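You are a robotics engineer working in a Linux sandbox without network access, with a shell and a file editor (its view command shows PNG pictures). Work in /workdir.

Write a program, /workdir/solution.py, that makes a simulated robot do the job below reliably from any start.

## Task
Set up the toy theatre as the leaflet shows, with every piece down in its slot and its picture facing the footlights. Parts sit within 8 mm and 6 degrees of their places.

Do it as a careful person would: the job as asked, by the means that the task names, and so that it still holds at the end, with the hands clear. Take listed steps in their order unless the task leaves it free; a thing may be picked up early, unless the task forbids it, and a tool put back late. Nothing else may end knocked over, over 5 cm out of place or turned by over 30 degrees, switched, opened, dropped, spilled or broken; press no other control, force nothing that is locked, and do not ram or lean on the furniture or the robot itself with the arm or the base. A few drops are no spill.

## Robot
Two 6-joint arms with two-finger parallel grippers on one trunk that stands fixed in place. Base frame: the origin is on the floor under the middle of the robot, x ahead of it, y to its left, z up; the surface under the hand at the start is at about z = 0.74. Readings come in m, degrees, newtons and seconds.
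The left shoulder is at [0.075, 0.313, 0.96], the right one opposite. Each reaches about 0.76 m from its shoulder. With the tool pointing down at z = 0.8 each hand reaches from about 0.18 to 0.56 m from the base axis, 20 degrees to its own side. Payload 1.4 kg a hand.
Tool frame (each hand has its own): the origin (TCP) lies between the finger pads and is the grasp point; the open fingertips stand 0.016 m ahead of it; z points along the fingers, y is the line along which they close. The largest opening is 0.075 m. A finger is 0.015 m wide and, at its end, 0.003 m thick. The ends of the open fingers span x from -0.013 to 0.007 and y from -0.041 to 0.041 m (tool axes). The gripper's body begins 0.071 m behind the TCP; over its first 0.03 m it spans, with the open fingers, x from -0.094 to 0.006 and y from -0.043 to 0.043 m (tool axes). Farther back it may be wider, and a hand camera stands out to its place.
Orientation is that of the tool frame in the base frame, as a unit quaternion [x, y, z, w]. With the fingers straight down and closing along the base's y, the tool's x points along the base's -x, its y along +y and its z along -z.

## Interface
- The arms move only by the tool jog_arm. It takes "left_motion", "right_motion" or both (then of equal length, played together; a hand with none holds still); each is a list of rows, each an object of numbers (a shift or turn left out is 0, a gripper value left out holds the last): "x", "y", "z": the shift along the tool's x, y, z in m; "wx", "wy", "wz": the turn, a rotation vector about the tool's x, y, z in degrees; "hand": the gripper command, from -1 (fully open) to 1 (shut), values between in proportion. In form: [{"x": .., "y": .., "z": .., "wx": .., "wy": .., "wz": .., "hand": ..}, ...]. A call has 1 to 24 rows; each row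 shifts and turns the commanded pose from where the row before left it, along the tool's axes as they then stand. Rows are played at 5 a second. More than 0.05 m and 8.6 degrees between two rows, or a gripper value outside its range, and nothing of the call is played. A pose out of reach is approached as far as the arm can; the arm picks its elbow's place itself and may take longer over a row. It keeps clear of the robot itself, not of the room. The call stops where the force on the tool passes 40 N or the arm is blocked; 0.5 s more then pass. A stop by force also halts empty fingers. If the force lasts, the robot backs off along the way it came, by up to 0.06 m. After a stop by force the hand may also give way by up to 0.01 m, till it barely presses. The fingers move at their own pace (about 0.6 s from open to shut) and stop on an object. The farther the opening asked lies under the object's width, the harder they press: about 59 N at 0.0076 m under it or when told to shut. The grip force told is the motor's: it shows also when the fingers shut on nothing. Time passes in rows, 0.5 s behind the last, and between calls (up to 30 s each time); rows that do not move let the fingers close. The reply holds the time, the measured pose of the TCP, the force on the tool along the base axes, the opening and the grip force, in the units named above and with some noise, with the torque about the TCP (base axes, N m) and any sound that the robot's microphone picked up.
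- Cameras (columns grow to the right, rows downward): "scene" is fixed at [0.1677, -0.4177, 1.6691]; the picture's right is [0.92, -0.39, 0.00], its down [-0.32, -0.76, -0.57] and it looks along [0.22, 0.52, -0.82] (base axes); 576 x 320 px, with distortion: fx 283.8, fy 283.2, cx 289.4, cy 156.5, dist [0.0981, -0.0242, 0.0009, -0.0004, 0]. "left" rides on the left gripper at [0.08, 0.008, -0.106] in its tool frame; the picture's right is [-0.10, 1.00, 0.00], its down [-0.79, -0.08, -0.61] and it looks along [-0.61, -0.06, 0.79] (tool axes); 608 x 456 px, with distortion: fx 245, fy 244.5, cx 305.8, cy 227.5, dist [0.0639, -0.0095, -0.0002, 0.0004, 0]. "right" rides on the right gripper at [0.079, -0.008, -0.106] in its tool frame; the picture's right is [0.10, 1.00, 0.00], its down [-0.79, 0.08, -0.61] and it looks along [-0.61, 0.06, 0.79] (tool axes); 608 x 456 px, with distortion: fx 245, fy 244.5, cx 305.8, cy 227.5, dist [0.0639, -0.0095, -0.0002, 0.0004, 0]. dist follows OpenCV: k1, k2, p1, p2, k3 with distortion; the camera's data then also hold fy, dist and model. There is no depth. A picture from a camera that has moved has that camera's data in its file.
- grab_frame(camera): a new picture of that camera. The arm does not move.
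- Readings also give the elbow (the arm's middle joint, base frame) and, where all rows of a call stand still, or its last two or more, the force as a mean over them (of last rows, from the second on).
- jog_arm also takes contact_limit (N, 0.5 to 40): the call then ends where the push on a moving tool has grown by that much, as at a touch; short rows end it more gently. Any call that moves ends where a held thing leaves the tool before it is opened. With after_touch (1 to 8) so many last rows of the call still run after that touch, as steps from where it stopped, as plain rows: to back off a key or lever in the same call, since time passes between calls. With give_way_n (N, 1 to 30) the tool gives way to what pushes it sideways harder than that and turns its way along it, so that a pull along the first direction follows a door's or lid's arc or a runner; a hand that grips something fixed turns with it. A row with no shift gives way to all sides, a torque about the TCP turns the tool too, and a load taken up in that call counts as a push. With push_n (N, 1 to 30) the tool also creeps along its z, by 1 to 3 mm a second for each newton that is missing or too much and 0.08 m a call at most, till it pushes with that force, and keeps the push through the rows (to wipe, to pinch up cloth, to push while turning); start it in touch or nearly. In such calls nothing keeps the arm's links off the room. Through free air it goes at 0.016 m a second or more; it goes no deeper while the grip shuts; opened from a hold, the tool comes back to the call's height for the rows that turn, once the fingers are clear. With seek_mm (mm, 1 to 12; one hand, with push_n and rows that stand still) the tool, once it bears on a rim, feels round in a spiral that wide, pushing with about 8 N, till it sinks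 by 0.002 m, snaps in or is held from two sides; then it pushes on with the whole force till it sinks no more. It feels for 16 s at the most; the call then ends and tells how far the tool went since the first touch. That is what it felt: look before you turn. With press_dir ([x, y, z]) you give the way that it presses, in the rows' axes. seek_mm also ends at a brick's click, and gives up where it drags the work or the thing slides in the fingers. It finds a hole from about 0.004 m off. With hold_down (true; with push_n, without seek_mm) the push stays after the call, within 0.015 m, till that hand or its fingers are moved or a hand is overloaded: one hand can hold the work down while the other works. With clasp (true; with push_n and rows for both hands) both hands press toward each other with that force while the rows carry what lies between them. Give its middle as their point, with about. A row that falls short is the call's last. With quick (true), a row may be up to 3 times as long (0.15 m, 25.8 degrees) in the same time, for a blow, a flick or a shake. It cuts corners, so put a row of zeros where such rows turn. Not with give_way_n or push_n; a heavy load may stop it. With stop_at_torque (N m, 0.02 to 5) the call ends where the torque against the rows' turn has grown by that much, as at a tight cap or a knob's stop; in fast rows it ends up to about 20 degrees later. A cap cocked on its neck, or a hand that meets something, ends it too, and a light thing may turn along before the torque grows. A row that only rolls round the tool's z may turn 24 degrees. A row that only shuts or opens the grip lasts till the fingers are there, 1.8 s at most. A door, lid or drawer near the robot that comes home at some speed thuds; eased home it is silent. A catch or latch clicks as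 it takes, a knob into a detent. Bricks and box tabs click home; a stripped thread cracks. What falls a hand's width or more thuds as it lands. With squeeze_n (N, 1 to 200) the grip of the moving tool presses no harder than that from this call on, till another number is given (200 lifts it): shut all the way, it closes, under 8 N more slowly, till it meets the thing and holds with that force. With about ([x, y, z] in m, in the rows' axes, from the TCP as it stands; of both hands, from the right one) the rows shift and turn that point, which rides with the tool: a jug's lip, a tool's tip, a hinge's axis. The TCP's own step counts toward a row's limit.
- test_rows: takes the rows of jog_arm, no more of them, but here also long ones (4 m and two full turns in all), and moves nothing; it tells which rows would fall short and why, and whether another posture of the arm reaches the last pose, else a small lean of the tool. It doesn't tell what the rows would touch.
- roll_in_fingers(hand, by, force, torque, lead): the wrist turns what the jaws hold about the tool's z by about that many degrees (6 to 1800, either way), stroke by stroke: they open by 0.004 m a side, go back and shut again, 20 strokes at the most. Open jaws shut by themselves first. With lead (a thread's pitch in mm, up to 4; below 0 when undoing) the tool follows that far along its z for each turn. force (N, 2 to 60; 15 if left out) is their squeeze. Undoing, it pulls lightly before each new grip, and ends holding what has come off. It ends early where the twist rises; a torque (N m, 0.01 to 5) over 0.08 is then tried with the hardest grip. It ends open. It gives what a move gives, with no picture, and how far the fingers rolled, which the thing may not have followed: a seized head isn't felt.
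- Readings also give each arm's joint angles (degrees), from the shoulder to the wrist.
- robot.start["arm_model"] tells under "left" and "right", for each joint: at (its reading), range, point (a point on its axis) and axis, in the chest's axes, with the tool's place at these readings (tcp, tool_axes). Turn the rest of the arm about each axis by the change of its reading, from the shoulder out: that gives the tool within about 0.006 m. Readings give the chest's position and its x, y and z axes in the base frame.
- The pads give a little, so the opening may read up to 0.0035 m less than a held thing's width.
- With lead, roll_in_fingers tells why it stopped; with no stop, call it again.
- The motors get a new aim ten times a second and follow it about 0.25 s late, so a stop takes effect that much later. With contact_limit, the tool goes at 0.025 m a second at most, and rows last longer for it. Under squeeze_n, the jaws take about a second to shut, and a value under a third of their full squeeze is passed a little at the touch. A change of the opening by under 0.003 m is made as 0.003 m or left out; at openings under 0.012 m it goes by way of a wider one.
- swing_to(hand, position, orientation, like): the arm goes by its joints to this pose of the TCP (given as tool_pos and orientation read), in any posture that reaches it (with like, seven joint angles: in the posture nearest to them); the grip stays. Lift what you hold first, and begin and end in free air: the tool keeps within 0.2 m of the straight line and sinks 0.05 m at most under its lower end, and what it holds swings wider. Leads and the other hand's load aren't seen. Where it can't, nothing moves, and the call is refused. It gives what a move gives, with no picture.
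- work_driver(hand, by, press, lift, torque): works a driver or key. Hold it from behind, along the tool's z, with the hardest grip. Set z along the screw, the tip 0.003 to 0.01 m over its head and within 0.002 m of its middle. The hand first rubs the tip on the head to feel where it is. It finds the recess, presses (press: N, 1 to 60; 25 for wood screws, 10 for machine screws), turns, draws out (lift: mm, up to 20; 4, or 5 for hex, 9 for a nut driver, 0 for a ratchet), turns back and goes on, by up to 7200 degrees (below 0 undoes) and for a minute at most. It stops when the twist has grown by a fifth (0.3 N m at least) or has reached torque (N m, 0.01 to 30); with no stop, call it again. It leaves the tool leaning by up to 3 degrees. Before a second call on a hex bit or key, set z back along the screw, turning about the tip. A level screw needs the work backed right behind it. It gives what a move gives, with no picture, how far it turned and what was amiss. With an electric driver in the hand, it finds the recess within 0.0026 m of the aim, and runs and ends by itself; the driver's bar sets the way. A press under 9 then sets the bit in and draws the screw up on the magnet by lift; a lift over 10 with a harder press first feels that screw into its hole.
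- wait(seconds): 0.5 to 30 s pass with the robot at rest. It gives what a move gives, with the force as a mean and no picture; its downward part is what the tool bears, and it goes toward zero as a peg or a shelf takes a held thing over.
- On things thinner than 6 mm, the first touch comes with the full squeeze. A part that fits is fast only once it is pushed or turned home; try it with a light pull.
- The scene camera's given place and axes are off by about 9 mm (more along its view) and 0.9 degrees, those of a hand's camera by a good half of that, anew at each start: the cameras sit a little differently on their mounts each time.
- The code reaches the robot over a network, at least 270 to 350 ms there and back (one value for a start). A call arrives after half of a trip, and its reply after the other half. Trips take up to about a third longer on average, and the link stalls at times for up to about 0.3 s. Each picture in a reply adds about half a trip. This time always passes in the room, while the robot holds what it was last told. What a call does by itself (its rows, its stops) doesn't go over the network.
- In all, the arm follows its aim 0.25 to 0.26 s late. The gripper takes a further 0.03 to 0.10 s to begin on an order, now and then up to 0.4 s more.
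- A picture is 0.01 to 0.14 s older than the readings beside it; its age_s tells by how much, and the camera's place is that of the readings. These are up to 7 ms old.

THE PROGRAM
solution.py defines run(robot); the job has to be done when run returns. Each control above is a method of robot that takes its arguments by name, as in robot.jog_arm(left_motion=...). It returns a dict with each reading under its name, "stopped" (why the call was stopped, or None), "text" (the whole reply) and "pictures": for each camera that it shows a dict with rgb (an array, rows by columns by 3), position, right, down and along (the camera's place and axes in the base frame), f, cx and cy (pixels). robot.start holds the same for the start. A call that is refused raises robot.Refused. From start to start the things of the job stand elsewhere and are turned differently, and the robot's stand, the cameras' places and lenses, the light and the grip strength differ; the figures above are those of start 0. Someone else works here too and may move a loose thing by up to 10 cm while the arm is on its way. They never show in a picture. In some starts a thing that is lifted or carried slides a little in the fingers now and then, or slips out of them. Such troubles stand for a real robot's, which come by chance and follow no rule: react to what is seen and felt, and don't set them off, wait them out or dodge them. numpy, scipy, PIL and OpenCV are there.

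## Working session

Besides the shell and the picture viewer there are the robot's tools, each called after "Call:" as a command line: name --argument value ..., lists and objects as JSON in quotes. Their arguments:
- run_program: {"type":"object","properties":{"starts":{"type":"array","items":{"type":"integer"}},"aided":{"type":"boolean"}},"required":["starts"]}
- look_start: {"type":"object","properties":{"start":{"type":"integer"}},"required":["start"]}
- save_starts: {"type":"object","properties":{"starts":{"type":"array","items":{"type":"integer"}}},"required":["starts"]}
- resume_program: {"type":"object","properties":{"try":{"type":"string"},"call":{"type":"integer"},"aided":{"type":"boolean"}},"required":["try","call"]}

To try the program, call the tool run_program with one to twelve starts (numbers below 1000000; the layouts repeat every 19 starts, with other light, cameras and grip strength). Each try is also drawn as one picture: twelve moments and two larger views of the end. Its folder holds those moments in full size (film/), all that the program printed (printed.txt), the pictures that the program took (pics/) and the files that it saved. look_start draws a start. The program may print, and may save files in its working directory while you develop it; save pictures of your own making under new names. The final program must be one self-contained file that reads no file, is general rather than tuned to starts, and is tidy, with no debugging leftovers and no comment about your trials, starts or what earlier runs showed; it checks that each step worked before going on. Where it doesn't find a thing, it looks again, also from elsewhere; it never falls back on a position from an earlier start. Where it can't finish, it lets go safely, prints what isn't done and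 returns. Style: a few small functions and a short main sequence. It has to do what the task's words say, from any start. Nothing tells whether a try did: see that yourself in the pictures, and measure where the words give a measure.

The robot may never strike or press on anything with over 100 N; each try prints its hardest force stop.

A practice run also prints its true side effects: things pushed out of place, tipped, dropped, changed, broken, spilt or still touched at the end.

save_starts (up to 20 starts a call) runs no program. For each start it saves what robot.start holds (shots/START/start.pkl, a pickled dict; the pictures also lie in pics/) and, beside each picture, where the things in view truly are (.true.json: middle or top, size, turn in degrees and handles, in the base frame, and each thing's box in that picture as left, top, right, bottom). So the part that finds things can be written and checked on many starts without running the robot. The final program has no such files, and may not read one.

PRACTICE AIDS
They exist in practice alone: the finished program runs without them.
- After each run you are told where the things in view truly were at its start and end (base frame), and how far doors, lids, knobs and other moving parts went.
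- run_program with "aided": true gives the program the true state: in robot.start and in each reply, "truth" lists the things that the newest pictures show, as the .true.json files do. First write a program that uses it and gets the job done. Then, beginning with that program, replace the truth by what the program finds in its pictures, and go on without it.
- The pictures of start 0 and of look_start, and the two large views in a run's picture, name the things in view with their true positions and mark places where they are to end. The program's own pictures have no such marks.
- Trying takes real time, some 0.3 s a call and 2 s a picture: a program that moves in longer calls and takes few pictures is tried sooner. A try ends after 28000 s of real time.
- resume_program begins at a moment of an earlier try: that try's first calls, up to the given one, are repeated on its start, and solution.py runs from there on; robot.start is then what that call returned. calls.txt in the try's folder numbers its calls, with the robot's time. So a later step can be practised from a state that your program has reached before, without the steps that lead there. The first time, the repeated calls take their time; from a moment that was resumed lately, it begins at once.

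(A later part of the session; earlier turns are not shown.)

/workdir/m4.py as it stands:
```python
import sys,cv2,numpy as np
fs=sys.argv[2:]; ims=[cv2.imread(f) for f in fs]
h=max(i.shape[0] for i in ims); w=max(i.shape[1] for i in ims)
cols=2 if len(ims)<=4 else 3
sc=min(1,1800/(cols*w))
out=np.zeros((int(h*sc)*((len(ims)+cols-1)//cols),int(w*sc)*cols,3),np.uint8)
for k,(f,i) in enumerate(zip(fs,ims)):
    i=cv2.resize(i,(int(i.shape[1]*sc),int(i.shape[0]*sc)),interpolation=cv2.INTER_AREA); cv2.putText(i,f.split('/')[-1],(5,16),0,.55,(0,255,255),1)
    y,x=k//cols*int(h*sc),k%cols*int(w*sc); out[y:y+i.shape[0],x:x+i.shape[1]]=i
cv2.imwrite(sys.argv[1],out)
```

Call:
run_program --starts '[6,7,8,9,10,11,12,14]' --aided true

```text
start 6: the program ran to its end; ended at 549 s after 180 calls; force stops 0; side effects: none; picture: runs/024_start6/film.png
truly, at the start (base frame, m): theatre stage middle [0.401, -0.002, 0.764], turned -89.0 degrees; blue wave cutout middle [0.348, 0.357, 0.786], turned -98.0 degrees; ship cutout middle [0.424, -0.278, 0.81], turned -78.0 degrees; teal wave cutout middle [0.45, -0.404, 0.775], turned -78.0 degrees; lighthouse cutout middle [0.509, -0.392, 0.829], turned -78.0 degrees; castle cutout middle [0.416, 0.408, 0.826], turned -98.0 degrees; tree cutout middle [0.399, 0.289, 0.834], turned -98.0 degrees; cliff cutout middle [0.484, -0.274, 0.832], turned -78.0 degrees; sky backdrop middle [0.467, 0.34, 0.841], turned -98.0 degrees; theatre arch middle [0.555, -0.32, 0.858], turned -78.0 degrees; brass footlight middle [0.557, 0.238, 0.76], turned 28.0 degrees; brass footlight middle [0.26, -0.327, 0.76], turned 87.0 degrees; scenery holder middle [0.378, 0.353, 0.756], turned -98.0 degrees; scenery holder middle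 [0.467, -0.339, 0.756], turned -78.0 degrees
truly, at the end (base frame, m): theatre stage middle [0.401, -0.002, 0.764], turned -89.0 degrees; blue wave cutout middle [0.348, 0.357, 0.786], turned -98.0 degrees; ship cutout middle [0.498, -0.392, 0.779], turned 158.0 degrees; teal wave cutout middle [0.393, -0.003, 0.791], turned -89.0 degrees; lighthouse cutout middle [0.488, -0.361, 0.774], turned -164.0 degrees; castle cutout middle [0.416, 0.408, 0.826], turned -98.0 degrees; tree cutout middle [0.399, 0.289, 0.834], turned -98.0 degrees; cliff cutout middle [0.484, -0.273, 0.832], turned -78.0 degrees; sky backdrop middle [0.467, 0.34, 0.841], turned -98.0 degrees; theatre arch middle [0.555, -0.321, 0.858], turned -78.0 degrees; brass footlight middle [0.557, 0.238, 0.76], turned 28.0 degrees; brass footlight middle [0.26, -0.327, 0.76], turned 87.0 degrees; scenery holder middle [0.378, 0.353, 0.756], turned -98.0 degrees
['teal wave', 'ship', 'lighthouse']
[32] teal wave: dropped on purpose
[63] teal wave: the right arm was stopped: out of reach
[65] teal wave: the left arm was stopped: out of reach
[67] teal wave: the left arm was stopped: out of reach
[69] teal wave: the left arm was stopped: out of reach
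[71] teal wave: the left arm was stopped: out of reach
[87] teal wave seated
[100] ship: dropped on purpose
[106] ship: the ship cannot be reached
[106] ship: the ship cannot be reached
[106] ship GIVEN UP
[119] lighthouse: dropped on purpose
[145] lighthouse: the lighthouse was not found
[175] lighthouse: the lighthouse was not found
[175] lighthouse GIVEN UP
[180] Not done: teal wave
calls 181 robot 549 real 704 cpu 180

start 7: the program ran to its end; ended at 916 s after 317 calls; force stops 0; side effects: none; picture: runs/024_start7/film.png
truly, at the start (base frame, m): theatre stage middle [0.511, -0.059, 0.764], turned -87.0 degrees; blue wave cutout middle [0.468, 0.289, 0.786], turned -101.0 degrees; ship cutout middle [0.416, -0.338, 0.81], turned -86.0 degrees; teal wave cutout middle [0.425, -0.467, 0.775], turned -86.0 degrees; lighthouse cutout middle [0.485, -0.463, 0.829], turned -86.0 degrees; castle cutout middle [0.539, 0.337, 0.826], turned -101.0 degrees; tree cutout middle [0.516, 0.219, 0.834], turned -101.0 degrees; cliff cutout middle [0.477, -0.343, 0.832], turned -86.0 degrees; sky backdrop middle [0.586, 0.266, 0.841], turned -101.0 degrees; theatre arch middle [0.54, -0.399, 0.858], turned -86.0 degrees; brass footlight middle [0.34, 0.319, 0.76], turned 0.0 degrees; brass footlight middle [0.325, -0.189, 0.76], turned 88.0 degrees; scenery holder middle [0.498, 0.283, 0.756], turned -101.0 degrees; scenery holder middle [0.451, -0.405, 0.756], turned -86.0 degrees
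truly, at the end (base frame, m): theatre stage middle [0.511, -0.059, 0.764], turned -87.0 degrees; blue wave cutout middle [0.571, -0.057, 0.802], turned -87.0 degrees; ship cutout middle [0.416, -0.338, 0.81], turned -86.0 degrees; teal wave cutout middle [0.425, -0.467, 0.775], turned -86.0 degrees; lighthouse cutout middle [0.485, -0.463, 0.829], turned -86.0 degrees; castle cutout middle [0.065, 0.165, 0.048], turned -110.0 degrees; tree cutout middle [0.511, 0.074, 0.815], turned -96.0 degrees; cliff cutout middle [0.477, -0.343, 0.832], turned -86.0 degrees; sky backdrop middle [0.585, 0.265, 0.841], turned -101.0 degrees; theatre arch middle [0.54, -0.399, 0.858], turned -86.0 degrees; brass footlight middle [0.34, 0.319, 0.76], turned 0.0 degrees; brass footlight middle [0.325, -0.189, 0.76], turned 88.0 degrees; scenery holder middle [0.451, -0.405, 0.756], turned -86.0 degrees
['blue wave', 'castle', 'tree']
[30] blue wave: dropped on purpose
[51] blue wave: the fingers missed the blue wave
[62] blue wave: the fingers missed the blue wave
[73] blue wave: the fingers missed the blue wave
[84] blue wave: the fingers missed the blue wave
[95] blue wave: the fingers missed the blue wave
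[106] blue wave: the fingers missed the blue wave
[155] blue wave seated
[166] castle: dropped on purpose
[181] castle: the left arm was stopped: stopped in row 5 (left hand): the held thing left the tool; the commanded pose is now the measured one
[200] castle: the castle is not seen in the hand
[204] castle: the castle is not seen in the hand
[208] castle: the castle is not seen in the hand
[212] castle: the castle is not seen in the hand
[216] castle: the castle is not seen in the hand
[220] castle: the castle is not seen in the hand
[250] tree: dropped on purpose
[274] tree: the tree was not found
[310] tree: the tree was not found
[310] tree GIVEN UP
[317] Not done: blue wave
calls 318 robot 916 real 1115 cpu 268

start 8: the program ran to its end; ended at 704 s after 216 calls; force stops 0; side effects: none; picture: runs/024_start8/film.png
truly, at the start (base frame, m): theatre stage middle [0.509, 0.148, 0.764], turned -172.0 degrees; blue wave cutout middle [0.381, 0.49, 0.786], turned -88.0 degrees; ship cutout middle [0.385, -0.123, 0.81], turned -90.0 degrees; teal wave cutout middle [0.385, -0.252, 0.775], turned -90.0 degrees; lighthouse cutout middle [0.445, -0.252, 0.829], turned -90.0 degrees; castle cutout middle [0.438, 0.552, 0.826], turned -88.0 degrees; tree cutout middle [0.443, 0.432, 0.834], turned -88.0 degrees; cliff cutout middle [0.445, -0.132, 0.832], turned -90.0 degrees; sky backdrop middle [0.501, 0.495, 0.841], turned -88.0 degrees; theatre arch middle [0.505, -0.193, 0.858], turned -90.0 degrees; brass footlight middle [0.294, 0.159, 0.76], turned -9.0 degrees; brass footlight middle [0.601, -0.081, 0.76], turned 166.0 degrees; scenery holder middle [0.415, -0.192, 0.756], turned -90.0 degrees; scenery holder middle [0.411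, 0.491, 0.756], turned -88.0 degrees
truly, at the end (base frame, m): theatre stage middle [0.509, 0.148, 0.764], turned -172.0 degrees; blue wave cutout middle [0.377, 0.501, 0.786], turned -88.0 degrees; ship cutout middle [0.385, -0.123, 0.81], turned -90.0 degrees; teal wave cutout middle [0.384, -0.252, 0.775], turned -90.0 degrees; lighthouse cutout middle [0.445, -0.253, 0.829], turned -90.0 degrees; castle cutout middle [0.435, 0.563, 0.826], turned -88.0 degrees; tree cutout middle [0.436, 0.452, 0.839], turned -88.0 degrees; cliff cutout middle [0.471, -0.212, 0.774], turned 178.0 degrees; sky backdrop middle [0.521, 0.053, 0.857], turned -172.0 degrees; theatre arch middle [0.498, 0.219, 0.874], turned -172.0 degrees; brass footlight middle [0.672, -0.064, 0.749], turned 82.0 degrees; scenery holder middle [0.407, 0.502, 0.756], turned -88.0 degrees; scenery holder middle [0.415, -0.192, 0.756], turned -90.0 degrees
['cliff', 'sky', 'arch']
[31] cliff: dropped on purpose
[43] cliff: the cliff cannot be reached
[43] cliff: the cliff cannot be reached
[43] cliff GIVEN UP
[58] sky: dropped on purpose
[77] sky: the sky is not seen where it was
[94] sky: the sky is not seen where it was
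[109] sky: the sky is not seen where it was
[120] sky: the sky is not seen where it was
[152] sky seated
[165] arch: dropped on purpose
[214] arch seated
[216] Not done: cliff
calls 217 robot 704 real 892 cpu 270

start 9: the program ran to its end; ended at 616 s after 206 calls; force stops 0; side effects: none; picture: runs/024_start9/film.png
truly, at the start (base frame, m): theatre stage middle [0.444, 0.063, 0.764], turned -88.0 degrees; blue wave cutout middle [0.375, 0.396, 0.786], turned -79.0 degrees; ship cutout middle [0.448, -0.209, 0.81], turned -106.0 degrees; teal wave cutout middle [0.413, -0.333, 0.775], turned -106.0 degrees; lighthouse cutout middle [0.47, -0.35, 0.829], turned -106.0 degrees; castle cutout middle [0.423, 0.467, 0.826], turned -79.0 degrees; tree cutout middle [0.445, 0.349, 0.834], turned -79.0 degrees; cliff cutout middle [0.503, -0.235, 0.832], turned -106.0 degrees; sky backdrop middle [0.493, 0.419, 0.841], turned -79.0 degrees; theatre arch middle [0.544, -0.309, 0.858], turned -106.0 degrees; brass footlight middle [0.58, 0.268, 0.76], turned -91.0 degrees; brass footlight middle [0.275, -0.056, 0.76], turned 0.0 degrees; scenery holder middle [0.405, 0.402, 0.756], turned -79.0 degrees; scenery holder middle [0.458, -0.284, 0.756], turned -106.0 degrees
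truly, at the end (base frame, m): theatre stage middle [0.444, 0.063, 0.764], turned -88.0 degrees; blue wave cutout middle [0.375, 0.396, 0.786], turned -79.0 degrees; ship cutout middle [0.448, -0.209, 0.81], turned -106.0 degrees; teal wave cutout middle [0.413, -0.333, 0.775], turned -106.0 degrees; castle cutout middle [0.423, 0.467, 0.826], turned -79.0 degrees; tree cutout middle [0.41, -0.038, 0.85], turned -89.0 degrees; cliff cutout middle [0.503, -0.235, 0.832], turned -106.0 degrees; sky backdrop middle [0.539, 0.065, 0.857], turned -89.0 degrees; theatre arch middle [0.544, -0.309, 0.858], turned -106.0 degrees; brass footlight middle [0.557, 0.242, 0.749], turned -40.0 degrees; brass footlight middle [0.275, -0.056, 0.76], turned 0.0 degrees; scenery holder middle [0.405, 0.402, 0.756], turned -79.0 degrees
['lighthouse', 'tree', 'sky']
[31] lighthouse: dropped on purpose
[37] lighthouse: the lighthouse is not seen in the hand
[46] lighthouse: the lighthouse is not seen in the hand
[58] lighthouse: the lighthouse is not seen in the hand
[67] lighthouse: the right arm was stopped: stopped in row 11 (right hand): the held thing left the tool; the commanded pose is now the measured one
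[78] lighthouse: the lighthouse cannot be reached
[78] lighthouse: the lighthouse cannot be reached
[78] lighthouse GIVEN UP
[94] tree: dropped on purpose
[134] tree seated
[146] sky: dropped on purpose
[201] sky seated
[206] Not done: lighthouse
calls 207 robot 616 real 838 cpu 183

start 10: the program ran to its end; ended at 595 s after 179 calls; force stops 0; side effects: none; picture: runs/024_start10/film.png
truly, at the start (base frame, m): theatre stage middle [0.394, 0.112, 0.764], turned 1.0 degrees; blue wave cutout middle [0.446, 0.403, 0.786], turned -87.0 degrees; ship cutout middle [0.395, -0.099, 0.81], turned -91.0 degrees; teal wave cutout middle [0.392, -0.228, 0.775], turned -91.0 degrees; lighthouse cutout middle [0.452, -0.229, 0.829], turned -91.0 degrees; castle cutout middle [0.502, 0.466, 0.826], turned -87.0 degrees; tree cutout middle [0.51, 0.347, 0.834], turned -87.0 degrees; cliff cutout middle [0.455, -0.109, 0.832], turned -91.0 degrees; sky backdrop middle [0.566, 0.41, 0.841], turned -87.0 degrees; theatre arch middle [0.513, -0.17, 0.858], turned -91.0 degrees; brass footlight middle [0.328, 0.467, 0.76], turned -24.0 degrees; brass footlight middle [0.602, -0.17, 0.76], turned -38.0 degrees; scenery holder middle [0.476, 0.405, 0.756], turned -87.0 degrees; scenery holder middle [0.423, -0.168, 0.756], turned -91.0 degrees
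truly, at the end (base frame, m): theatre stage middle [0.394, 0.112, 0.764], turned 1.0 degrees; blue wave cutout middle [0.446, 0.404, 0.786], turned -87.0 degrees; ship cutout middle [0.395, -0.099, 0.81], turned -91.0 degrees; teal wave cutout middle [0.262, -0.025, 0.762], turned 1.0 degrees; lighthouse cutout middle [0.452, -0.229, 0.829], turned -91.0 degrees; castle cutout middle [0.481, 0.173, 0.842], turned 0.0 degrees; tree cutout middle [0.51, 0.346, 0.834], turned -86.0 degrees; cliff cutout middle [0.455, -0.109, 0.832], turned -91.0 degrees; sky backdrop middle [0.566, 0.41, 0.841], turned -87.0 degrees; theatre arch middle [0.513, -0.17, 0.858], turned -91.0 degrees; brass footlight middle [0.328, 0.467, 0.76], turned -24.0 degrees; brass footlight middle [0.602, -0.17, 0.76], turned -38.0 degrees
['castle', 'teal wave', 'arch']
[32] castle: dropped on purpose
[58] castle: the castle has shifted in the fingers
[100] castle seated
[113] teal wave: dropped on purpose
[143] teal wave: the teal wave was not found
[173] teal wave: the teal wave was not found
[173] teal wave GIVEN UP
[179] Not done: castle
calls 180 robot 595 real 722 cpu 182

start 11: the program ran to its end; ended at 884 s after 279 calls; force stops 0; side effects: none; picture: runs/024_start11/film.png
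truly, at the start (base frame, m): theatre stage middle [0.464, -0.001, 0.764], turned 6.0 degrees; blue wave cutout middle [0.301, 0.298, 0.786], turned -80.0 degrees; ship cutout middle [0.332, -0.266, 0.81], turned -74.0 degrees; teal wave cutout middle [0.368, -0.39, 0.775], turned -74.0 degrees; lighthouse cutout middle [0.425, -0.374, 0.829], turned -74.0 degrees; castle cutout middle [0.35, 0.368, 0.826], turned -80.0 degrees; tree cutout middle [0.371, 0.25, 0.834], turned -80.0 degrees; cliff cutout middle [0.392, -0.258, 0.832], turned -74.0 degrees; sky backdrop middle [0.419, 0.319, 0.841], turned -80.0 degrees; theatre arch middle [0.466, -0.299, 0.858], turned -74.0 degrees; brass footlight middle [0.282, 0.519, 0.749], turned 24.0 degrees; brass footlight middle [0.572, -0.375, 0.76], turned 68.0 degrees; scenery holder middle [0.331, 0.304, 0.756], turned -80.0 degrees; scenery holder middle [0.38, -0.324, 0.756], turned -74.0 degrees
truly, at the end (base frame, m): theatre stage middle [0.464, -0.001, 0.764], turned 6.0 degrees; blue wave cutout middle [0.328, 0.321, 0.774], turned -67.0 degrees; ship cutout middle [0.467, 0.025, 0.826], turned 6.0 degrees; teal wave cutout middle [0.368, -0.39, 0.775], turned -74.0 degrees; lighthouse cutout middle [0.425, -0.374, 0.829], turned -74.0 degrees; castle cutout middle [0.352, 0.368, 0.826], turned -80.0 degrees; tree cutout middle [0.372, 0.248, 0.834], turned -80.0 degrees; cliff cutout middle [0.313, -0.264, 0.774], turned 68.0 degrees; sky backdrop middle [0.421, 0.318, 0.841], turned -80.0 degrees; theatre arch middle [0.469, -0.299, 0.858], turned -74.0 degrees; brass footlight middle [0.282, 0.519, 0.749], turned 24.0 degrees; scenery holder middle [0.332, 0.303, 0.756], turned -80.0 degrees; scenery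 holder middle [0.38, -0.324, 0.756], turned -74.0 degrees
['ship', 'blue wave', 'cliff']
[33] ship: dropped on purpose
[78] ship seated
[92] blue wave: dropped on purpose
[109] blue wave: the blue wave is not seen where it was
[123] blue wave: the left arm was stopped: out of reach
[125] blue wave: the left arm was stopped: out of reach
[133] blue wave: the left arm was stopped: out of reach
[141] blue wave: the left arm was stopped: out of reach
[149] blue wave: the left arm was stopped: stopped in row 3 (left hand): the held thing left the tool; the commanded pose is now the measured one
[168] blue wave: the fingers missed the blue wave
[182] blue wave: the fingers missed the blue wave
[182] blue wave: the blue wave cannot be reached
[182] blue wave: the blue wave cannot be reached
[182] blue wave GIVEN UP
[196] cliff: dropped on purpose
[205] cliff: the cliff is not seen where it was
[213] cliff: the cliff is not seen where it was
[229] cliff: the cliff was not found
[256] cliff: the cliff is not seen where it was
[275] cliff: the cliff was not found
[275] cliff GIVEN UP
[279] Not done: ship
calls 280 robot 883 real 1041 cpu 332

start 12: the program ran to its end; ended at 398 s after 152 calls; force stops 0; side effects: none; picture: runs/024_start12/film.png
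truly, at the start (base frame, m): theatre stage middle [0.464, 0.102, 0.764], turned -90.0 degrees; blue wave cutout middle [0.34, 0.437, 0.786], turned -100.0 degrees; ship cutout middle [0.525, -0.175, 0.81], turned -112.0 degrees; teal wave cutout middle [0.477, -0.295, 0.775], turned -112.0 degrees; lighthouse cutout middle [0.532, -0.318, 0.829], turned -112.0 degrees; castle cutout middle [0.409, 0.486, 0.826], turned -100.0 degrees; tree cutout middle [0.389, 0.368, 0.834], turned -100.0 degrees; cliff cutout middle [0.578, -0.206, 0.832], turned -112.0 degrees; sky backdrop middle [0.458, 0.417, 0.841], turned -100.0 degrees; theatre arch middle [0.61, -0.285, 0.858], turned -112.0 degrees; brass footlight middle [0.301, 0.169, 0.76], turned -113.0 degrees; brass footlight middle [0.312, -0.073, 0.76], turned -128.0 degrees; scenery holder middle [0.369, 0.432, 0.756], turned -100.0 degrees; scenery holder middle [0.527, -0.251, 0.756], turned -112.0 degrees
truly, at the end (base frame, m): theatre stage middle [0.464, 0.102, 0.764], turned -90.0 degrees; blue wave cutout middle [0.34, 0.437, 0.786], turned -100.0 degrees; ship cutout middle [0.604, -0.065, 0.742], turned -38.0 degrees; teal wave cutout middle [0.456, 0.102, 0.791], turned -90.0 degrees; lighthouse cutout middle [0.524, 0.191, 0.845], turned -91.0 degrees; castle cutout middle [0.409, 0.486, 0.826], turned -100.0 degrees; tree cutout middle [0.389, 0.368, 0.834], turned -100.0 degrees; cliff cutout middle [0.577, -0.206, 0.832], turned -112.0 degrees; sky backdrop middle [0.458, 0.417, 0.841], turned -100.0 degrees; theatre arch middle [0.61, -0.285, 0.858], turned -112.0 degrees; brass footlight middle [0.301, 0.169, 0.76], turned -113.0 degrees; brass footlight middle [0.312, -0.073, 0.76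], turned -128.0 degrees; scenery holder middle [0.369, 0.432, 0.756], turned -100.0 degrees
['teal wave', 'ship', 'lighthouse']
[30] teal wave: dropped on purpose
[71] teal wave seated
[84] ship: dropped on purpose
[90] ship: the ship cannot be reached
[90] ship: the ship cannot be reached
[90] ship GIVEN UP
[105] lighthouse: dropped on purpose
[148] lighthouse seated
[152] Not done: teal wave
calls 153 robot 398 real 460 cpu 83

start 14: the program ran to its end; ended at 699 s after 233 calls; force stops 0; side effects: none; picture: runs/024_start14/film.png
truly, at the start (base frame, m): theatre stage middle [0.41, 0.065, 0.764], turned 176.0 degrees; blue wave cutout middle [0.479, 0.396, 0.786], turned -100.0 degrees; ship cutout middle [0.405, -0.215, 0.81], turned -82.0 degrees; teal wave cutout middle [0.423, -0.343, 0.775], turned -82.0 degrees; lighthouse cutout middle [0.483, -0.334, 0.829], turned -82.0 degrees; castle cutout middle [0.548, 0.445, 0.826], turned -100.0 degrees; tree cutout middle [0.528, 0.327, 0.834], turned -100.0 degrees; cliff cutout middle [0.466, -0.216, 0.832], turned -82.0 degrees; sky backdrop middle [0.597, 0.376, 0.841], turned -100.0 degrees; theatre arch middle [0.534, -0.266, 0.858], turned -82.0 degrees; brass footlight middle [0.32, 0.291, 0.76], turned -70.0 degrees; brass footlight middle [0.65, -0.228, 0.76], turned 12.0 degrees; scenery holder middle [0.508, 0.391, 0.756], turned -100.0 degrees; scenery holder middle [0.445, -0.279, 0.756], turned -82.0 degrees
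truly, at the end (base frame, m): theatre stage middle [0.41, 0.066, 0.764], turned 176.0 degrees; blue wave cutout middle [0.449, 0.416, 0.786], turned -100.0 degrees; ship cutout middle [0.405, -0.216, 0.81], turned -82.0 degrees; teal wave cutout middle [0.423, -0.343, 0.775], turned -82.0 degrees; lighthouse cutout middle [0.483, -0.334, 0.829], turned -82.0 degrees; castle cutout middle [0.518, 0.463, 0.826], turned -100.0 degrees; tree cutout middle [0.497, 0.345, 0.834], turned -100.0 degrees; cliff cutout middle [0.514, 0.093, 0.848], turned 176.0 degrees; sky backdrop middle [0.403, -0.03, 0.857], turned 176.0 degrees; theatre arch middle [0.416, 0.14, 0.874], turned 176.0 degrees; brass footlight middle [0.65, -0.228, 0.76], turned 12.0 degrees; scenery holder middle [0.478, 0.409, 0.756], turned -100.0 degrees
['cliff', 'sky', 'arch']
[47] cliff: dropped on purpose
[91] cliff seated
[105] sky: dropped on purpose
[119] sky: the right arm was stopped: stopped in row 9 (right hand): the held thing left the tool; the commanded pose is now the measured one
[164] sky seated
[178] arch: dropped on purpose
[225] arch seated
[233] Not done: cliff
calls 234 robot 699 real 880 cpu 211
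```

```bash
cd /workdir && R=runs/024_start; f(){ ls $R$1/v* | awk -F'/v' -v n=$2 '{ if (substr($2,1,3)+0<=n) l=$0 } END {print l}'; }; python3 m4.py tmp/m.jpg $(f 6 106) $(f 8 43) $(f 9 78) $(f 11 182) $(f 12 90) $(f 11 205) $(f 7 274) $(f 10 143) $(f 7 200); for x in "7 250 274" "10 113 143" "11 196 229"; do set -- $x; echo "== $1"; awk -F'[][ ]' -v a=$2 -v b=$3 '$2>=a && $2<=b' $R$1/dev.txt | grep "likely\|EXPLORE\|DROP\|PRINT" | sed 's/likely_poses.*-> //; s/ cpu.*//; s/ [0-9]*s\]//' | tr '\n' ' ' | cut -c1-1100; echo; done
```

```text
== 7
[250 PRINT tree: dropped on purpose [254   ([324. 222. 764.] n[ 0.51 -0.27 -0.82] 0.09) [254 EXPLORE  tree [258   ([508. 114. 767.] n[-1.    0.08 -0.01] 0.48) [260   ([508. 114. 767.] n[-1.    0.08  0.  ] 0.54) [262   ([507. 113. 767.] n[-1.    0.06  0.01] 0.59) [263   ([537.  50. 798.] n[-0.06  0.24  0.97] 0.67) [266   ([506. 113. 767.] n[-1.    0.06  0.02] 0.50) [268   ([506. 113. 767.] n[-1.    0.06  0.02] 0.59) [269   ([506. 113. 767.] n[-1.    0.06  0.02] 0.69) [271   ([511. 115. 766.] n[ 0.99 -0.14 -0.05] 0.55) [272   ([511. 115. 766.] n[ 0.99 -0.14 -0.05] 0.46) [273   ([511. 115. 766.] n[ 0.99 -0.14 -0.05] 0.34) [274   ([338.  53. 844.] n[-0.32  0.68  0.66] 0.33) [274 PRINT tree: the tree was not found 

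== 10
[113 PRINT teal wave: dropped on purpose [115 EXPLORE  teal wave [117   ([235. -30. 756.] n[ 0.07  0.79 -0.61] 0.27) [119   ([259. -34. 763.] n[ 0.11  0.78 -0.62] 0.18) [119 EXPLORE  teal wave [122   ([259. -33. 763.] n[ 0.11  0.77 -0.63] 0.18) [122 EXPLORE  teal wave [125   ([259. -33. 763.] n[ 0.11  0.77 -0.63] 0.18) [125 EXPLORE  teal wave [127   ([259. -34. 763.] n[ 0.11  0.76 -0.64] 0.19) [127 EXPLORE  teal wave [129   ([259. -34. 763.] n[ 0.11  0.76 -0.64] 0.19) [129 EXPLORE  teal wave [132   ([259. -34. 763.] n[ 0.11  0.76 -0.64] 0.19) [132 EXPLORE  teal wave [135   ([259. -34. 763.] n[ 0.11  0.76 -0.64] 0.19) [135 EXPLORE  teal wave [137   ([259. -34. 763.] n[ 0.11  0.76 -0.64] 0.19) [137 EXPLORE  teal wave [139   ([258. -33. 765.] n[ 0.11  0.77 -0.63] 0.19) [139 EXPLORE  teal wave [141   ([258. -33. 765.] n[ 0.11  0.77 -0.63] 0.19) [141 EXPLORE  teal wave [143   ([760. 213. 760.] n[ 0.2  -0.56 -0.8 ] 0.23) [143 PRINT teal wave: the teal wave was not found 

== 11
[196 PRINT cliff: dropped on purpose [198 EXPLORE  cliff [200   ([ 366. -284.  778.] n[-0.05 -0.09  0.99] 0.71) [202   ([ 367. -285.  781.] n[-0.01  0.07  1.  ] 1.25) [205 PRINT cliff: the cliff is not seen where it was [208   ([ 374. -280.  772.] n[0.01 0.   1.  ] 0.49) [210   ([ 373. -282.  772.] n[ 0.03 -0.02  1.  ] 1.09) [213 PRINT cliff: the cliff is not seen where it was [216   ([ 371. -285.  775.] n[0.02 0.02 1.  ] 0.47) [218   ([ 371. -283.  776.] n[-0.   -0.01  1.  ] 1.05) [219   ([ 371. -283.  775.] n[ 0.01 -0.    1.  ] 1.64) [220   ([ 370. -283.  776.] n[-0.   -0.02  1.  ] 2.28) [221   ([ 370. -283.  776.] n[ 0.   -0.02  1.  ] 2.89) [223   ([ 370. -283.  776.] n[-0.   -0.02  1.  ] 3.50) [224   ([ 370. -283.  776.] n[-0.01 -0.02  1.  ] 4.09) [225   ([ 370. -283.  776.] n[ 0.   -0.01  1.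  ] 4.68) [226   ([ 370. -283.  776.] n[ 0.01 -0.02  1.  ] 5.28) [227   ([ 370. -283.  776.] n[ 0.   -0.04  1.  ] 5.88) [228   ([ 370. -283.  775.] n[ 0.01 -0.02  1.  ] 6.49) [229   ([ 370. -283.  775.] n[ 0.01 -0.02  1.  ] 7.12) [229 PRINT cliff: the cliff was not found 
```

View /workdir/tmp/m.jpg

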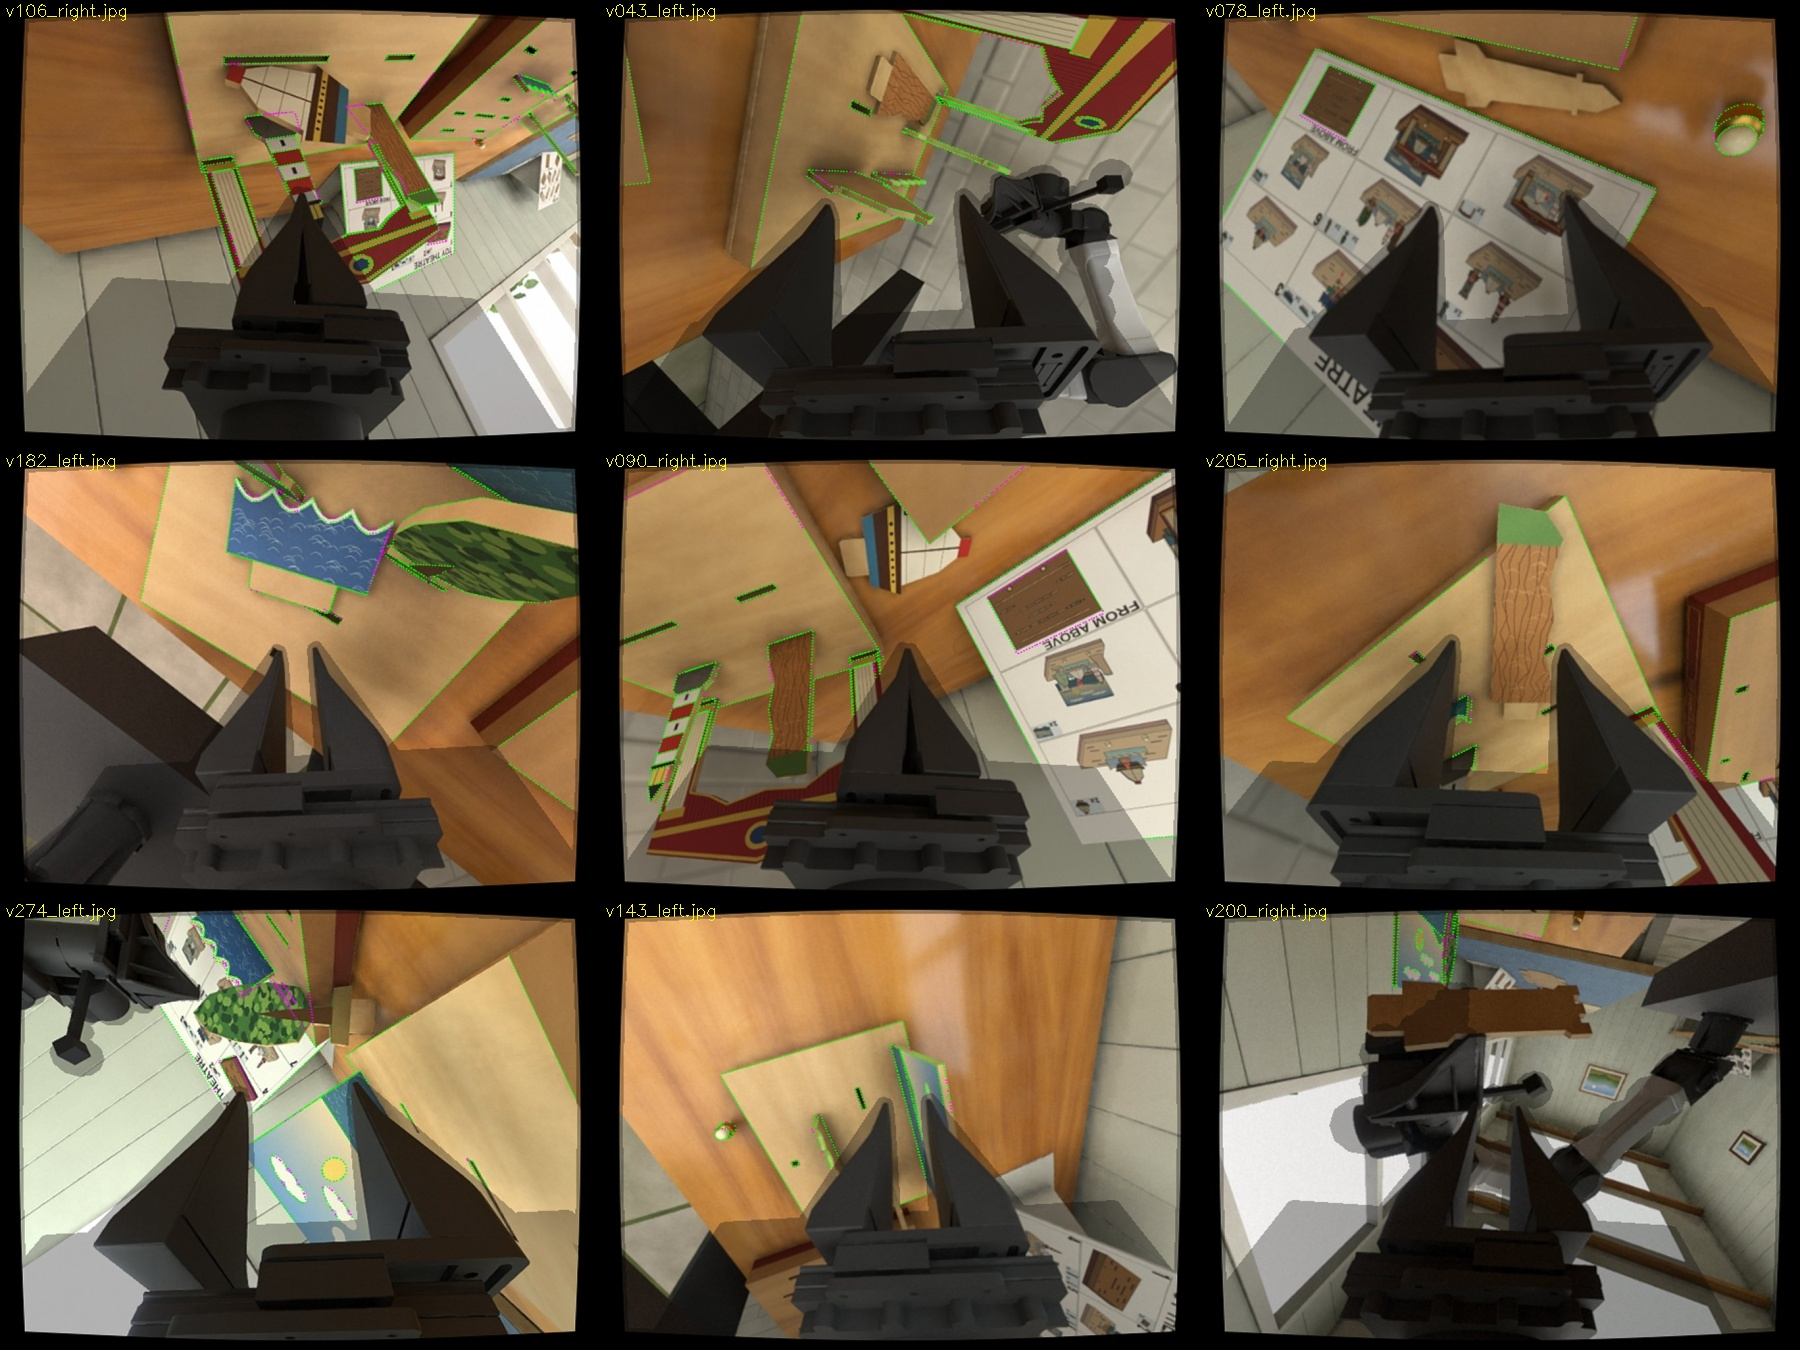

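```bash
cd /workdir && R=runs/024_start; p(){ echo "== $1"; awk -F'[][ ]' -v a=$2 -v b=$3 '$2>=a && $2<=b' $R$1/dev.txt | grep -v "$4" | cut -c1-170; }; p 7 30 64 "first_gr\|TAKE\|FIND"; p 7 166 204 "first_gr\|TAKE\|FIND\|  line"; grep -h '!!' ${R}6/dev.txt ${R}11/dev.txt | cut -c1-170 | head -9; p 6 55 66 "  line"
```

```text
== 7
[30 79s] PRINT blue wave: dropped on purpose
[32 80s] look scene right h:0.96 left ho:0.89 castle:0.58 stage:0.84 leaflet:0.83 
[32 80s] EXPLORE  blue wave
[34 87s] look right left ho:0.90 stage:0.77 leaflet:0.91 
[34 87s]   likely_poses  blue wave  [573.   2. 900.] n[0. 0. 1.] -> ([513. -24. 790.] n[0.05 0.05 1.  ] 0.71) cpu 1.9
[36 93s] look right stage:0.70 left ho:0.95 second :0.27 leaflet:1.00 
[36 93s]   likely_poses  blue wave  [513. -24. 790.] n[0.05 0.05 1.  ] -> ([521. -24. 792.] n[ 0.02  0.02 -1.  ] 0.58) cpu 2.2
[38 98s] look right stage:0.78 left ho:0.95 second :0.31 leaflet:1.00 
[38 98s]   likely_poses  blue wave  [521. -24. 792.] n[ 0.02  0.02 -1.  ] -> ([521. -24. 793.] n[ 0.03  0.03 -1.  ] 1.18) cpu 2.4
[38 98s]   off_place blue wave [298.  72.  19.] [  0. -30.   0.] -> ([277.8 113.4] 0.0403) cpu 0.0
[38 98s]   off_place blue wave [298.  72.  19.] [  0. -30.   0.] -> ([280.8 113.4] 0.0403) cpu 0.0
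[38 98s]   off_place blue wave [-34.   2.   2.] [ 0. 60.  0.] -> ([-51.3 -43.1] 0.0241) cpu 0.0
[38 98s]   off_place blue wave [-34.   2.   2.] [ 0. 60.  0.] -> ([-48.3 -43.1] 0.0241) cpu 0.0
[38 98s]   off_place blue wave [-34.   2.   2.] [ 0. 60.  0.] -> ([-51.3 -43.1] 0.0241) cpu 0.0
[38 98s]   grip [-52.  22. -17.] z [ 0.34 -0.03  0.94] y [-0.08 -1.    0.  ]
[38 98s] GRASP  left blue wave 546 [0. 0. 0.]
[43 124s] look left stage:0.96 right h:0.89 blue wa:0.86 leaflet:0.96 
[45 126s] look left stage:0.93 right h:0.88 blue wa:0.86 leaflet:1.00 
[46 130s]   line left miss [-1.7  2.   5. ] [-0.2  0.3 -0. ] F [-6.0, 3.8, 2.4]
[49 134s]   line left miss [-1.4 -0.4 -1.8] [0.2 0.1 0. ] F [3.2, -2.0, -1.1]
[51 138s] look left stage:0.95 left ho:0.86 blue wa:0.83 leaflet:0.62 
[51 138s] PRINT blue wave: the fingers missed the blue wave
[51 138s]   off_place blue wave [-26.  -1.   2.] [ 0. 60.  0.] -> ([-42.  -44.5] 0.0242) cpu 0.0
[51 138s]   grip [-24.  10. -17.] z [ 0.34 -0.02  0.94] y [-0.06 -1.    0.  ]
[51 138s] GRASP  left blue wave 564 [0. 0. 0.]
[54 146s] look left stage:0.98 blue wa:0.87 right h:0.87 leaflet:0.97 
[56 148s] look left stage:0.98 blue wa:0.89 right h:0.95 leaflet:1.00 
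[57 151s]   line left miss [-1.3 -0.9  5.1] [ 0.1 -0.1  0.1] F [-7.1, 5.8, 1.3]
[60 156s]   line left miss [ 1.7  0.8 -1.1] [0.  0.  0.1] F [4.2, -3.2, -1.3]
[62 160s] look left stage:0.95 left ho:0.91 blue wa:0.90 leaflet:0.74 
[62 160s] PRINT blue wave: the fingers missed the blue wave
[62 160s]   off_place blue wave [ -6. -14.   2.] [ 0. 60.  0.] -> ([-19.6 -55.6] 0.0242) cpu 0.0
[62 160s]   grip [-52.  22. -17.] z [ 0.34 -0.03  0.94] y [-0.08 -1.    0.  ]
[62 160s] GRASP  left blue wave 546 [0. 0. 0.]
== 7
[166 392s] PRINT castle: dropped on purpose
[168 393s] look scene right h:0.93 left ho:0.88 stage:0.79 leaflet:0.76 
[170 400s] look left left ho:0.92 
[170 400s]   likely_poses  castle  [538. 338. 772.] n[-0.98  0.19  0.  ] -> ([488. 367. 776.] n[-0. -0. -1.] 0.52) cpu 2.0
[172 407s] look left left ho:0.86 
[172 407s]   likely_poses  castle  [488. 367. 776.] n[-0. -0. -1.] -> ([487. 368. 776.] n[-0.01  0.01 -1.  ] 1.14) cpu 2.2
[172 407s]   off_place castle [-428.   -4.  -13.] [ 5. 26.  0.] -> ([-457.   -34.4] 0.00886) cpu 0.0
[172 407s]   off_place castle [-428.   -4.  -13.] [ 5. 26.  0.] -> ([-453.   -34.4] 0.00886) cpu 0.0
[172 407s]   off_place castle [-81. -26.   2.] [-60.  30.   0.] -> ([-42.7 -65.1] 0.0243) cpu 0.0
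[172 407s]   off_place castle [-81. -26.   2.] [-60.  30.   0.] -> ([-38.7 -65.1] 0.0243) cpu 0.0
[172 407s]   off_place castle [-428.   -4.  -13.] [100. -36.   0.] -> ([-552.    27.6] 0.00886) cpu 0.0
[172 407s]   off_place castle [-428.   -4.  -13.] [100. -36.   0.] -> ([-548.    27.6] 0.00886) cpu 0.0
[172 407s]   off_place castle [-428.   -4.  -13.] [-100.  -36.    0.] -> ([-352.    27.6] 0.00886) cpu 0.0
[172 407s]   off_place castle [-428.   -4.  -13.] [-100.  -36.    0.] -> ([-348.    27.6] 0.00886) cpu 0.0
[172 407s]   off_place castle [-428.   -4.  -13.] [-60.  96.   0.] -> ([-392.  -104.4] 0.00886) cpu 0.0
[172 407s]   off_place castle [-428.   -4.  -13.] [-60.  96.   0.] -> ([-388.  -104.4] 0.00886) cpu 0.0
[172 407s]   off_place castle [-428.   -4.  -13.] [60. 96.  0.] -> ([-512.  -104.4] 0.00886) cpu 0.0
[172 407s]   off_place castle [-428.   -4.  -13.] [60. 96.  0.] -> ([-508.  -104.4] 0.00886) cpu 0.0
[172 407s]   off_place castle [-428.   -4.  -13.] [88. 60.  0.] -> ([-540.   -68.4] 0.00886) cpu 0.0
[172 407s]   grip [  0.  14. -17.] z [0. 0. 1.] y [-1.  0.  0.]
[172 407s] GRASP  left castle 598 [0. 0. 0.]
[175 419s] look left left ho:0.88 castle:0.82 second :0.96 
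[177 421s] look left left ho:0.93 castle:0.88 second :0.97 
[179 426s]   got [-0.   0.   3.4  0.   0.1  0. ] gap 0.0517
[179 426s] HOLD left castle [  0.  14. -14.]
[180 428s] HAND_OVER  left castle 158
[181 434s] !! stopped in row 5 (left hand): the held thing left the tool; the commanded pose is now the measured one
[181 434s] PRINT castle: the left arm was stopped: stopped in row 5 (left hand): the held thing left the tool; the commanded pose is now the measured one
[183 435s] look scene right h:0.94 left ho:0.88 stage:0.76 leaflet:0.82 
[185 442s] look left left ho:0.83 
[185 442s]   likely_poses  castle  [538. 337. 772.] n[-0.98  0.19  0.  ] -> ([489. 394. 776.] n[ 0.05  0.02 -1.  ] 0.74) cpu 1.9
[187 450s] look left left ho:0.83 
[187 450s]   likely_poses  castle  [489. 394. 776.] n[ 0.05  0.02 -1.  ] -> ([488. 395. 775.] n[ 0.02 -0.01 -1.  ] 1.28) cpu 2.2
[187 450s]   off_place castle [-454.   -3.  -13.] [ 5. 26.  0.] -> ([-482.   -33.7] 0.0089) cpu 0.0
[187 450s]   off_place castle [-454.   -3.  -13.] [ 5. 26.  0.] -> ([-478.   -33.7] 0.0089) cpu 0.0
[187 450s]   off_place castle [-106.  -30.    2.] [-60.  30.   0.] -> ([-67.9 -70.2] 0.0244) cpu 0.0
[187 450s]   off_place castle [-106.  -30.    2.] [-60.  30.   0.] -> ([-63.9 -70.2] 0.0244) cpu 0.0
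[187 450s]   off_place castle [-454.   -3.  -13.] [100. -36.   0.] -> ([-577.    28.3] 0.0089) cpu 0.0
[187 450s]   off_place castle [-454.   -3.  -13.] [100. -36.   0.] -> ([-573.    28.3] 0.0089) cpu 0.0
[187 450s]   off_place castle [-454.   -3.  -13.] [-100.  -36.    0.] -> ([-377.    28.3] 0.0089) cpu 0.0
[187 450s]   off_place castle [-454.   -3.  -13.] [-100.  -36.    0.] -> ([-373.    28.3] 0.0089) cpu 0.0
[187 450s]   off_place castle [-454.   -3.  -13.] [-60.  96.   0.] -> ([-417.  -103.7] 0.0089) cpu 0.0
[187 450s]   off_place castle [-454.   -3.  -13.] [-60.  96.   0.] -> ([-413.  -103.7] 0.0089) cpu 0.0
[187 450s]   off_place castle [-454.   -3.  -13.] [60. 96.  0.] -> ([-537.  -103.7] 0.0089) cpu 0.0
[187 450s]   off_place castle [-454.   -3.  -13.] [60. 96.  0.] -> ([-533.  -103.7] 0.0089) cpu 0.0
[187 450s]   off_place castle [-454.   -3.  -13.] [88. 60.  0.] -> ([-565.   -67.7] 0.0089) cpu 0.0
[187 450s]   grip [  0.  44. -17.] z [0. 0. 1.] y [-1.  0.  0.]
[187 450s] GRASP  left castle 568 [0. 0. 0.]
[190 462s] look left left ho:0.91 castle:0.87 second :0.95 
[192 464s] look left left ho:0.92 castle:0.77 second :0.98 
[194 469s]   got [0.5 0.  3.5 0.  0.  0. ] gap 0.0369
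[194 469s] HOLD left castle [  0.  45. -13.]
[195 472s] HAND_OVER  left castle 85
[200 494s] look right left ho:0.84 castle:0.48  grip[0. 0. 0. 0. 0. 0.]
[200 494s] PRINT castle: the castle is not seen in the hand
[201 496s] HAND_OVER  left castle 120
[204 502s] look right left ho:0.87 castle:0.49  grip[0. 0. 0. 0. 0. 0.]
[204 502s] PRINT castle: the castle is not seen in the hand
[31 85s] !! heard: thud
[63 175s] !! right hand out of reach, approached as far as the arm can: row 24 (row 24: the arm would meet the other arm; short by 0.015 m and 2.0 degrees)
[65 177s] !! left hand out of reach, approached as far as the arm can: row 1 (row 1: the arm would meet the other arm; short by 0.005 m and 1.0 degrees)
[67 180s] !! left hand out of reach, approached as far as the arm can: row 1 (row 1: the arm would meet the other arm; short by 0.011 m and 1.0 degrees)
[69 182s] !! left hand out of reach, approached as far as the arm can: row 1 (row 1: the arm would meet the other arm; short by 0.018 m and 3.0 degrees)
[71 184s] !! left hand out of reach, approached as far as the arm can: row 1 (row 1: the arm would meet the other arm; short by 0.006 m and 1.0 degrees)
[32 91s] !! heard: thud, thud
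[123 343s] !! left hand out of reach, approached as far as the arm can: row 1 (row 1: the arm can't take that pose from this posture; short by 0.0 m and 3.0 degrees)
[125 348s] !! left hand out of reach, approached as far as the arm can: row 8 (row 8: the arm would meet the robot's body; short by 0.005 m and 0.0 degrees)
== 6
[55 149s] look left right h:0.96 stage:1.00 left ho:0.95 teal wa:0.96  grip[ 3.4 -1.6 -0.2  2.1 -3.9 -1.1]
[57 154s]   got [-0.4  0.   1.9  0.  -0.1  0. ] gap 0.0043
[57 154s] HOLD left teal wave [33. 26.  0.]
[59 158s] INSERT  left teal wave stage [ 0. -8.  0.]
[62 168s] look left stage:0.99 right h:0.92 first f:0.83 leaflet:0.74  grip[ 0.  0. -0.  0. -0.  0.] seat[  5.   51.3 -13.    3.4  -0.4   1.4]
[63 175s] !! right hand out of reach, approached as far as the arm can: row 24 (row 24: the arm would meet the other arm; short by 0.015 m and 2.0 degrees)
[63 175s] PRINT teal wave: the right arm was stopped: out of reach
[64 176s] INSERT  left teal wave stage [ 0. -8.  0.]
[65 177s] !! left hand out of reach, approached as far as the arm can: row 1 (row 1: the arm would meet the other arm; short by 0.005 m and 1.0 degrees)
[65 177s] PRINT teal wave: the left arm was stopped: out of reach
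[66 178s] INSERT  left teal wave stage [ 0. -8.  0.]
```

```bash
cd /workdir && R=runs/024_start; f(){ ls $R$1/v* | awk -F'/v' -v n=$2 '{ if (substr($2,1,3)+0<=n) l=$0 } END {print l}'; }; python3 m4.py tmp/m.jpg $(f 7 37) $(f 7 44) $(f 7 51) $(f 7 178) $(f 7 193) $(f 10 119) $(f 8 70) $(f 8 77) $(f 9 37)
```

```text
(no output)
```

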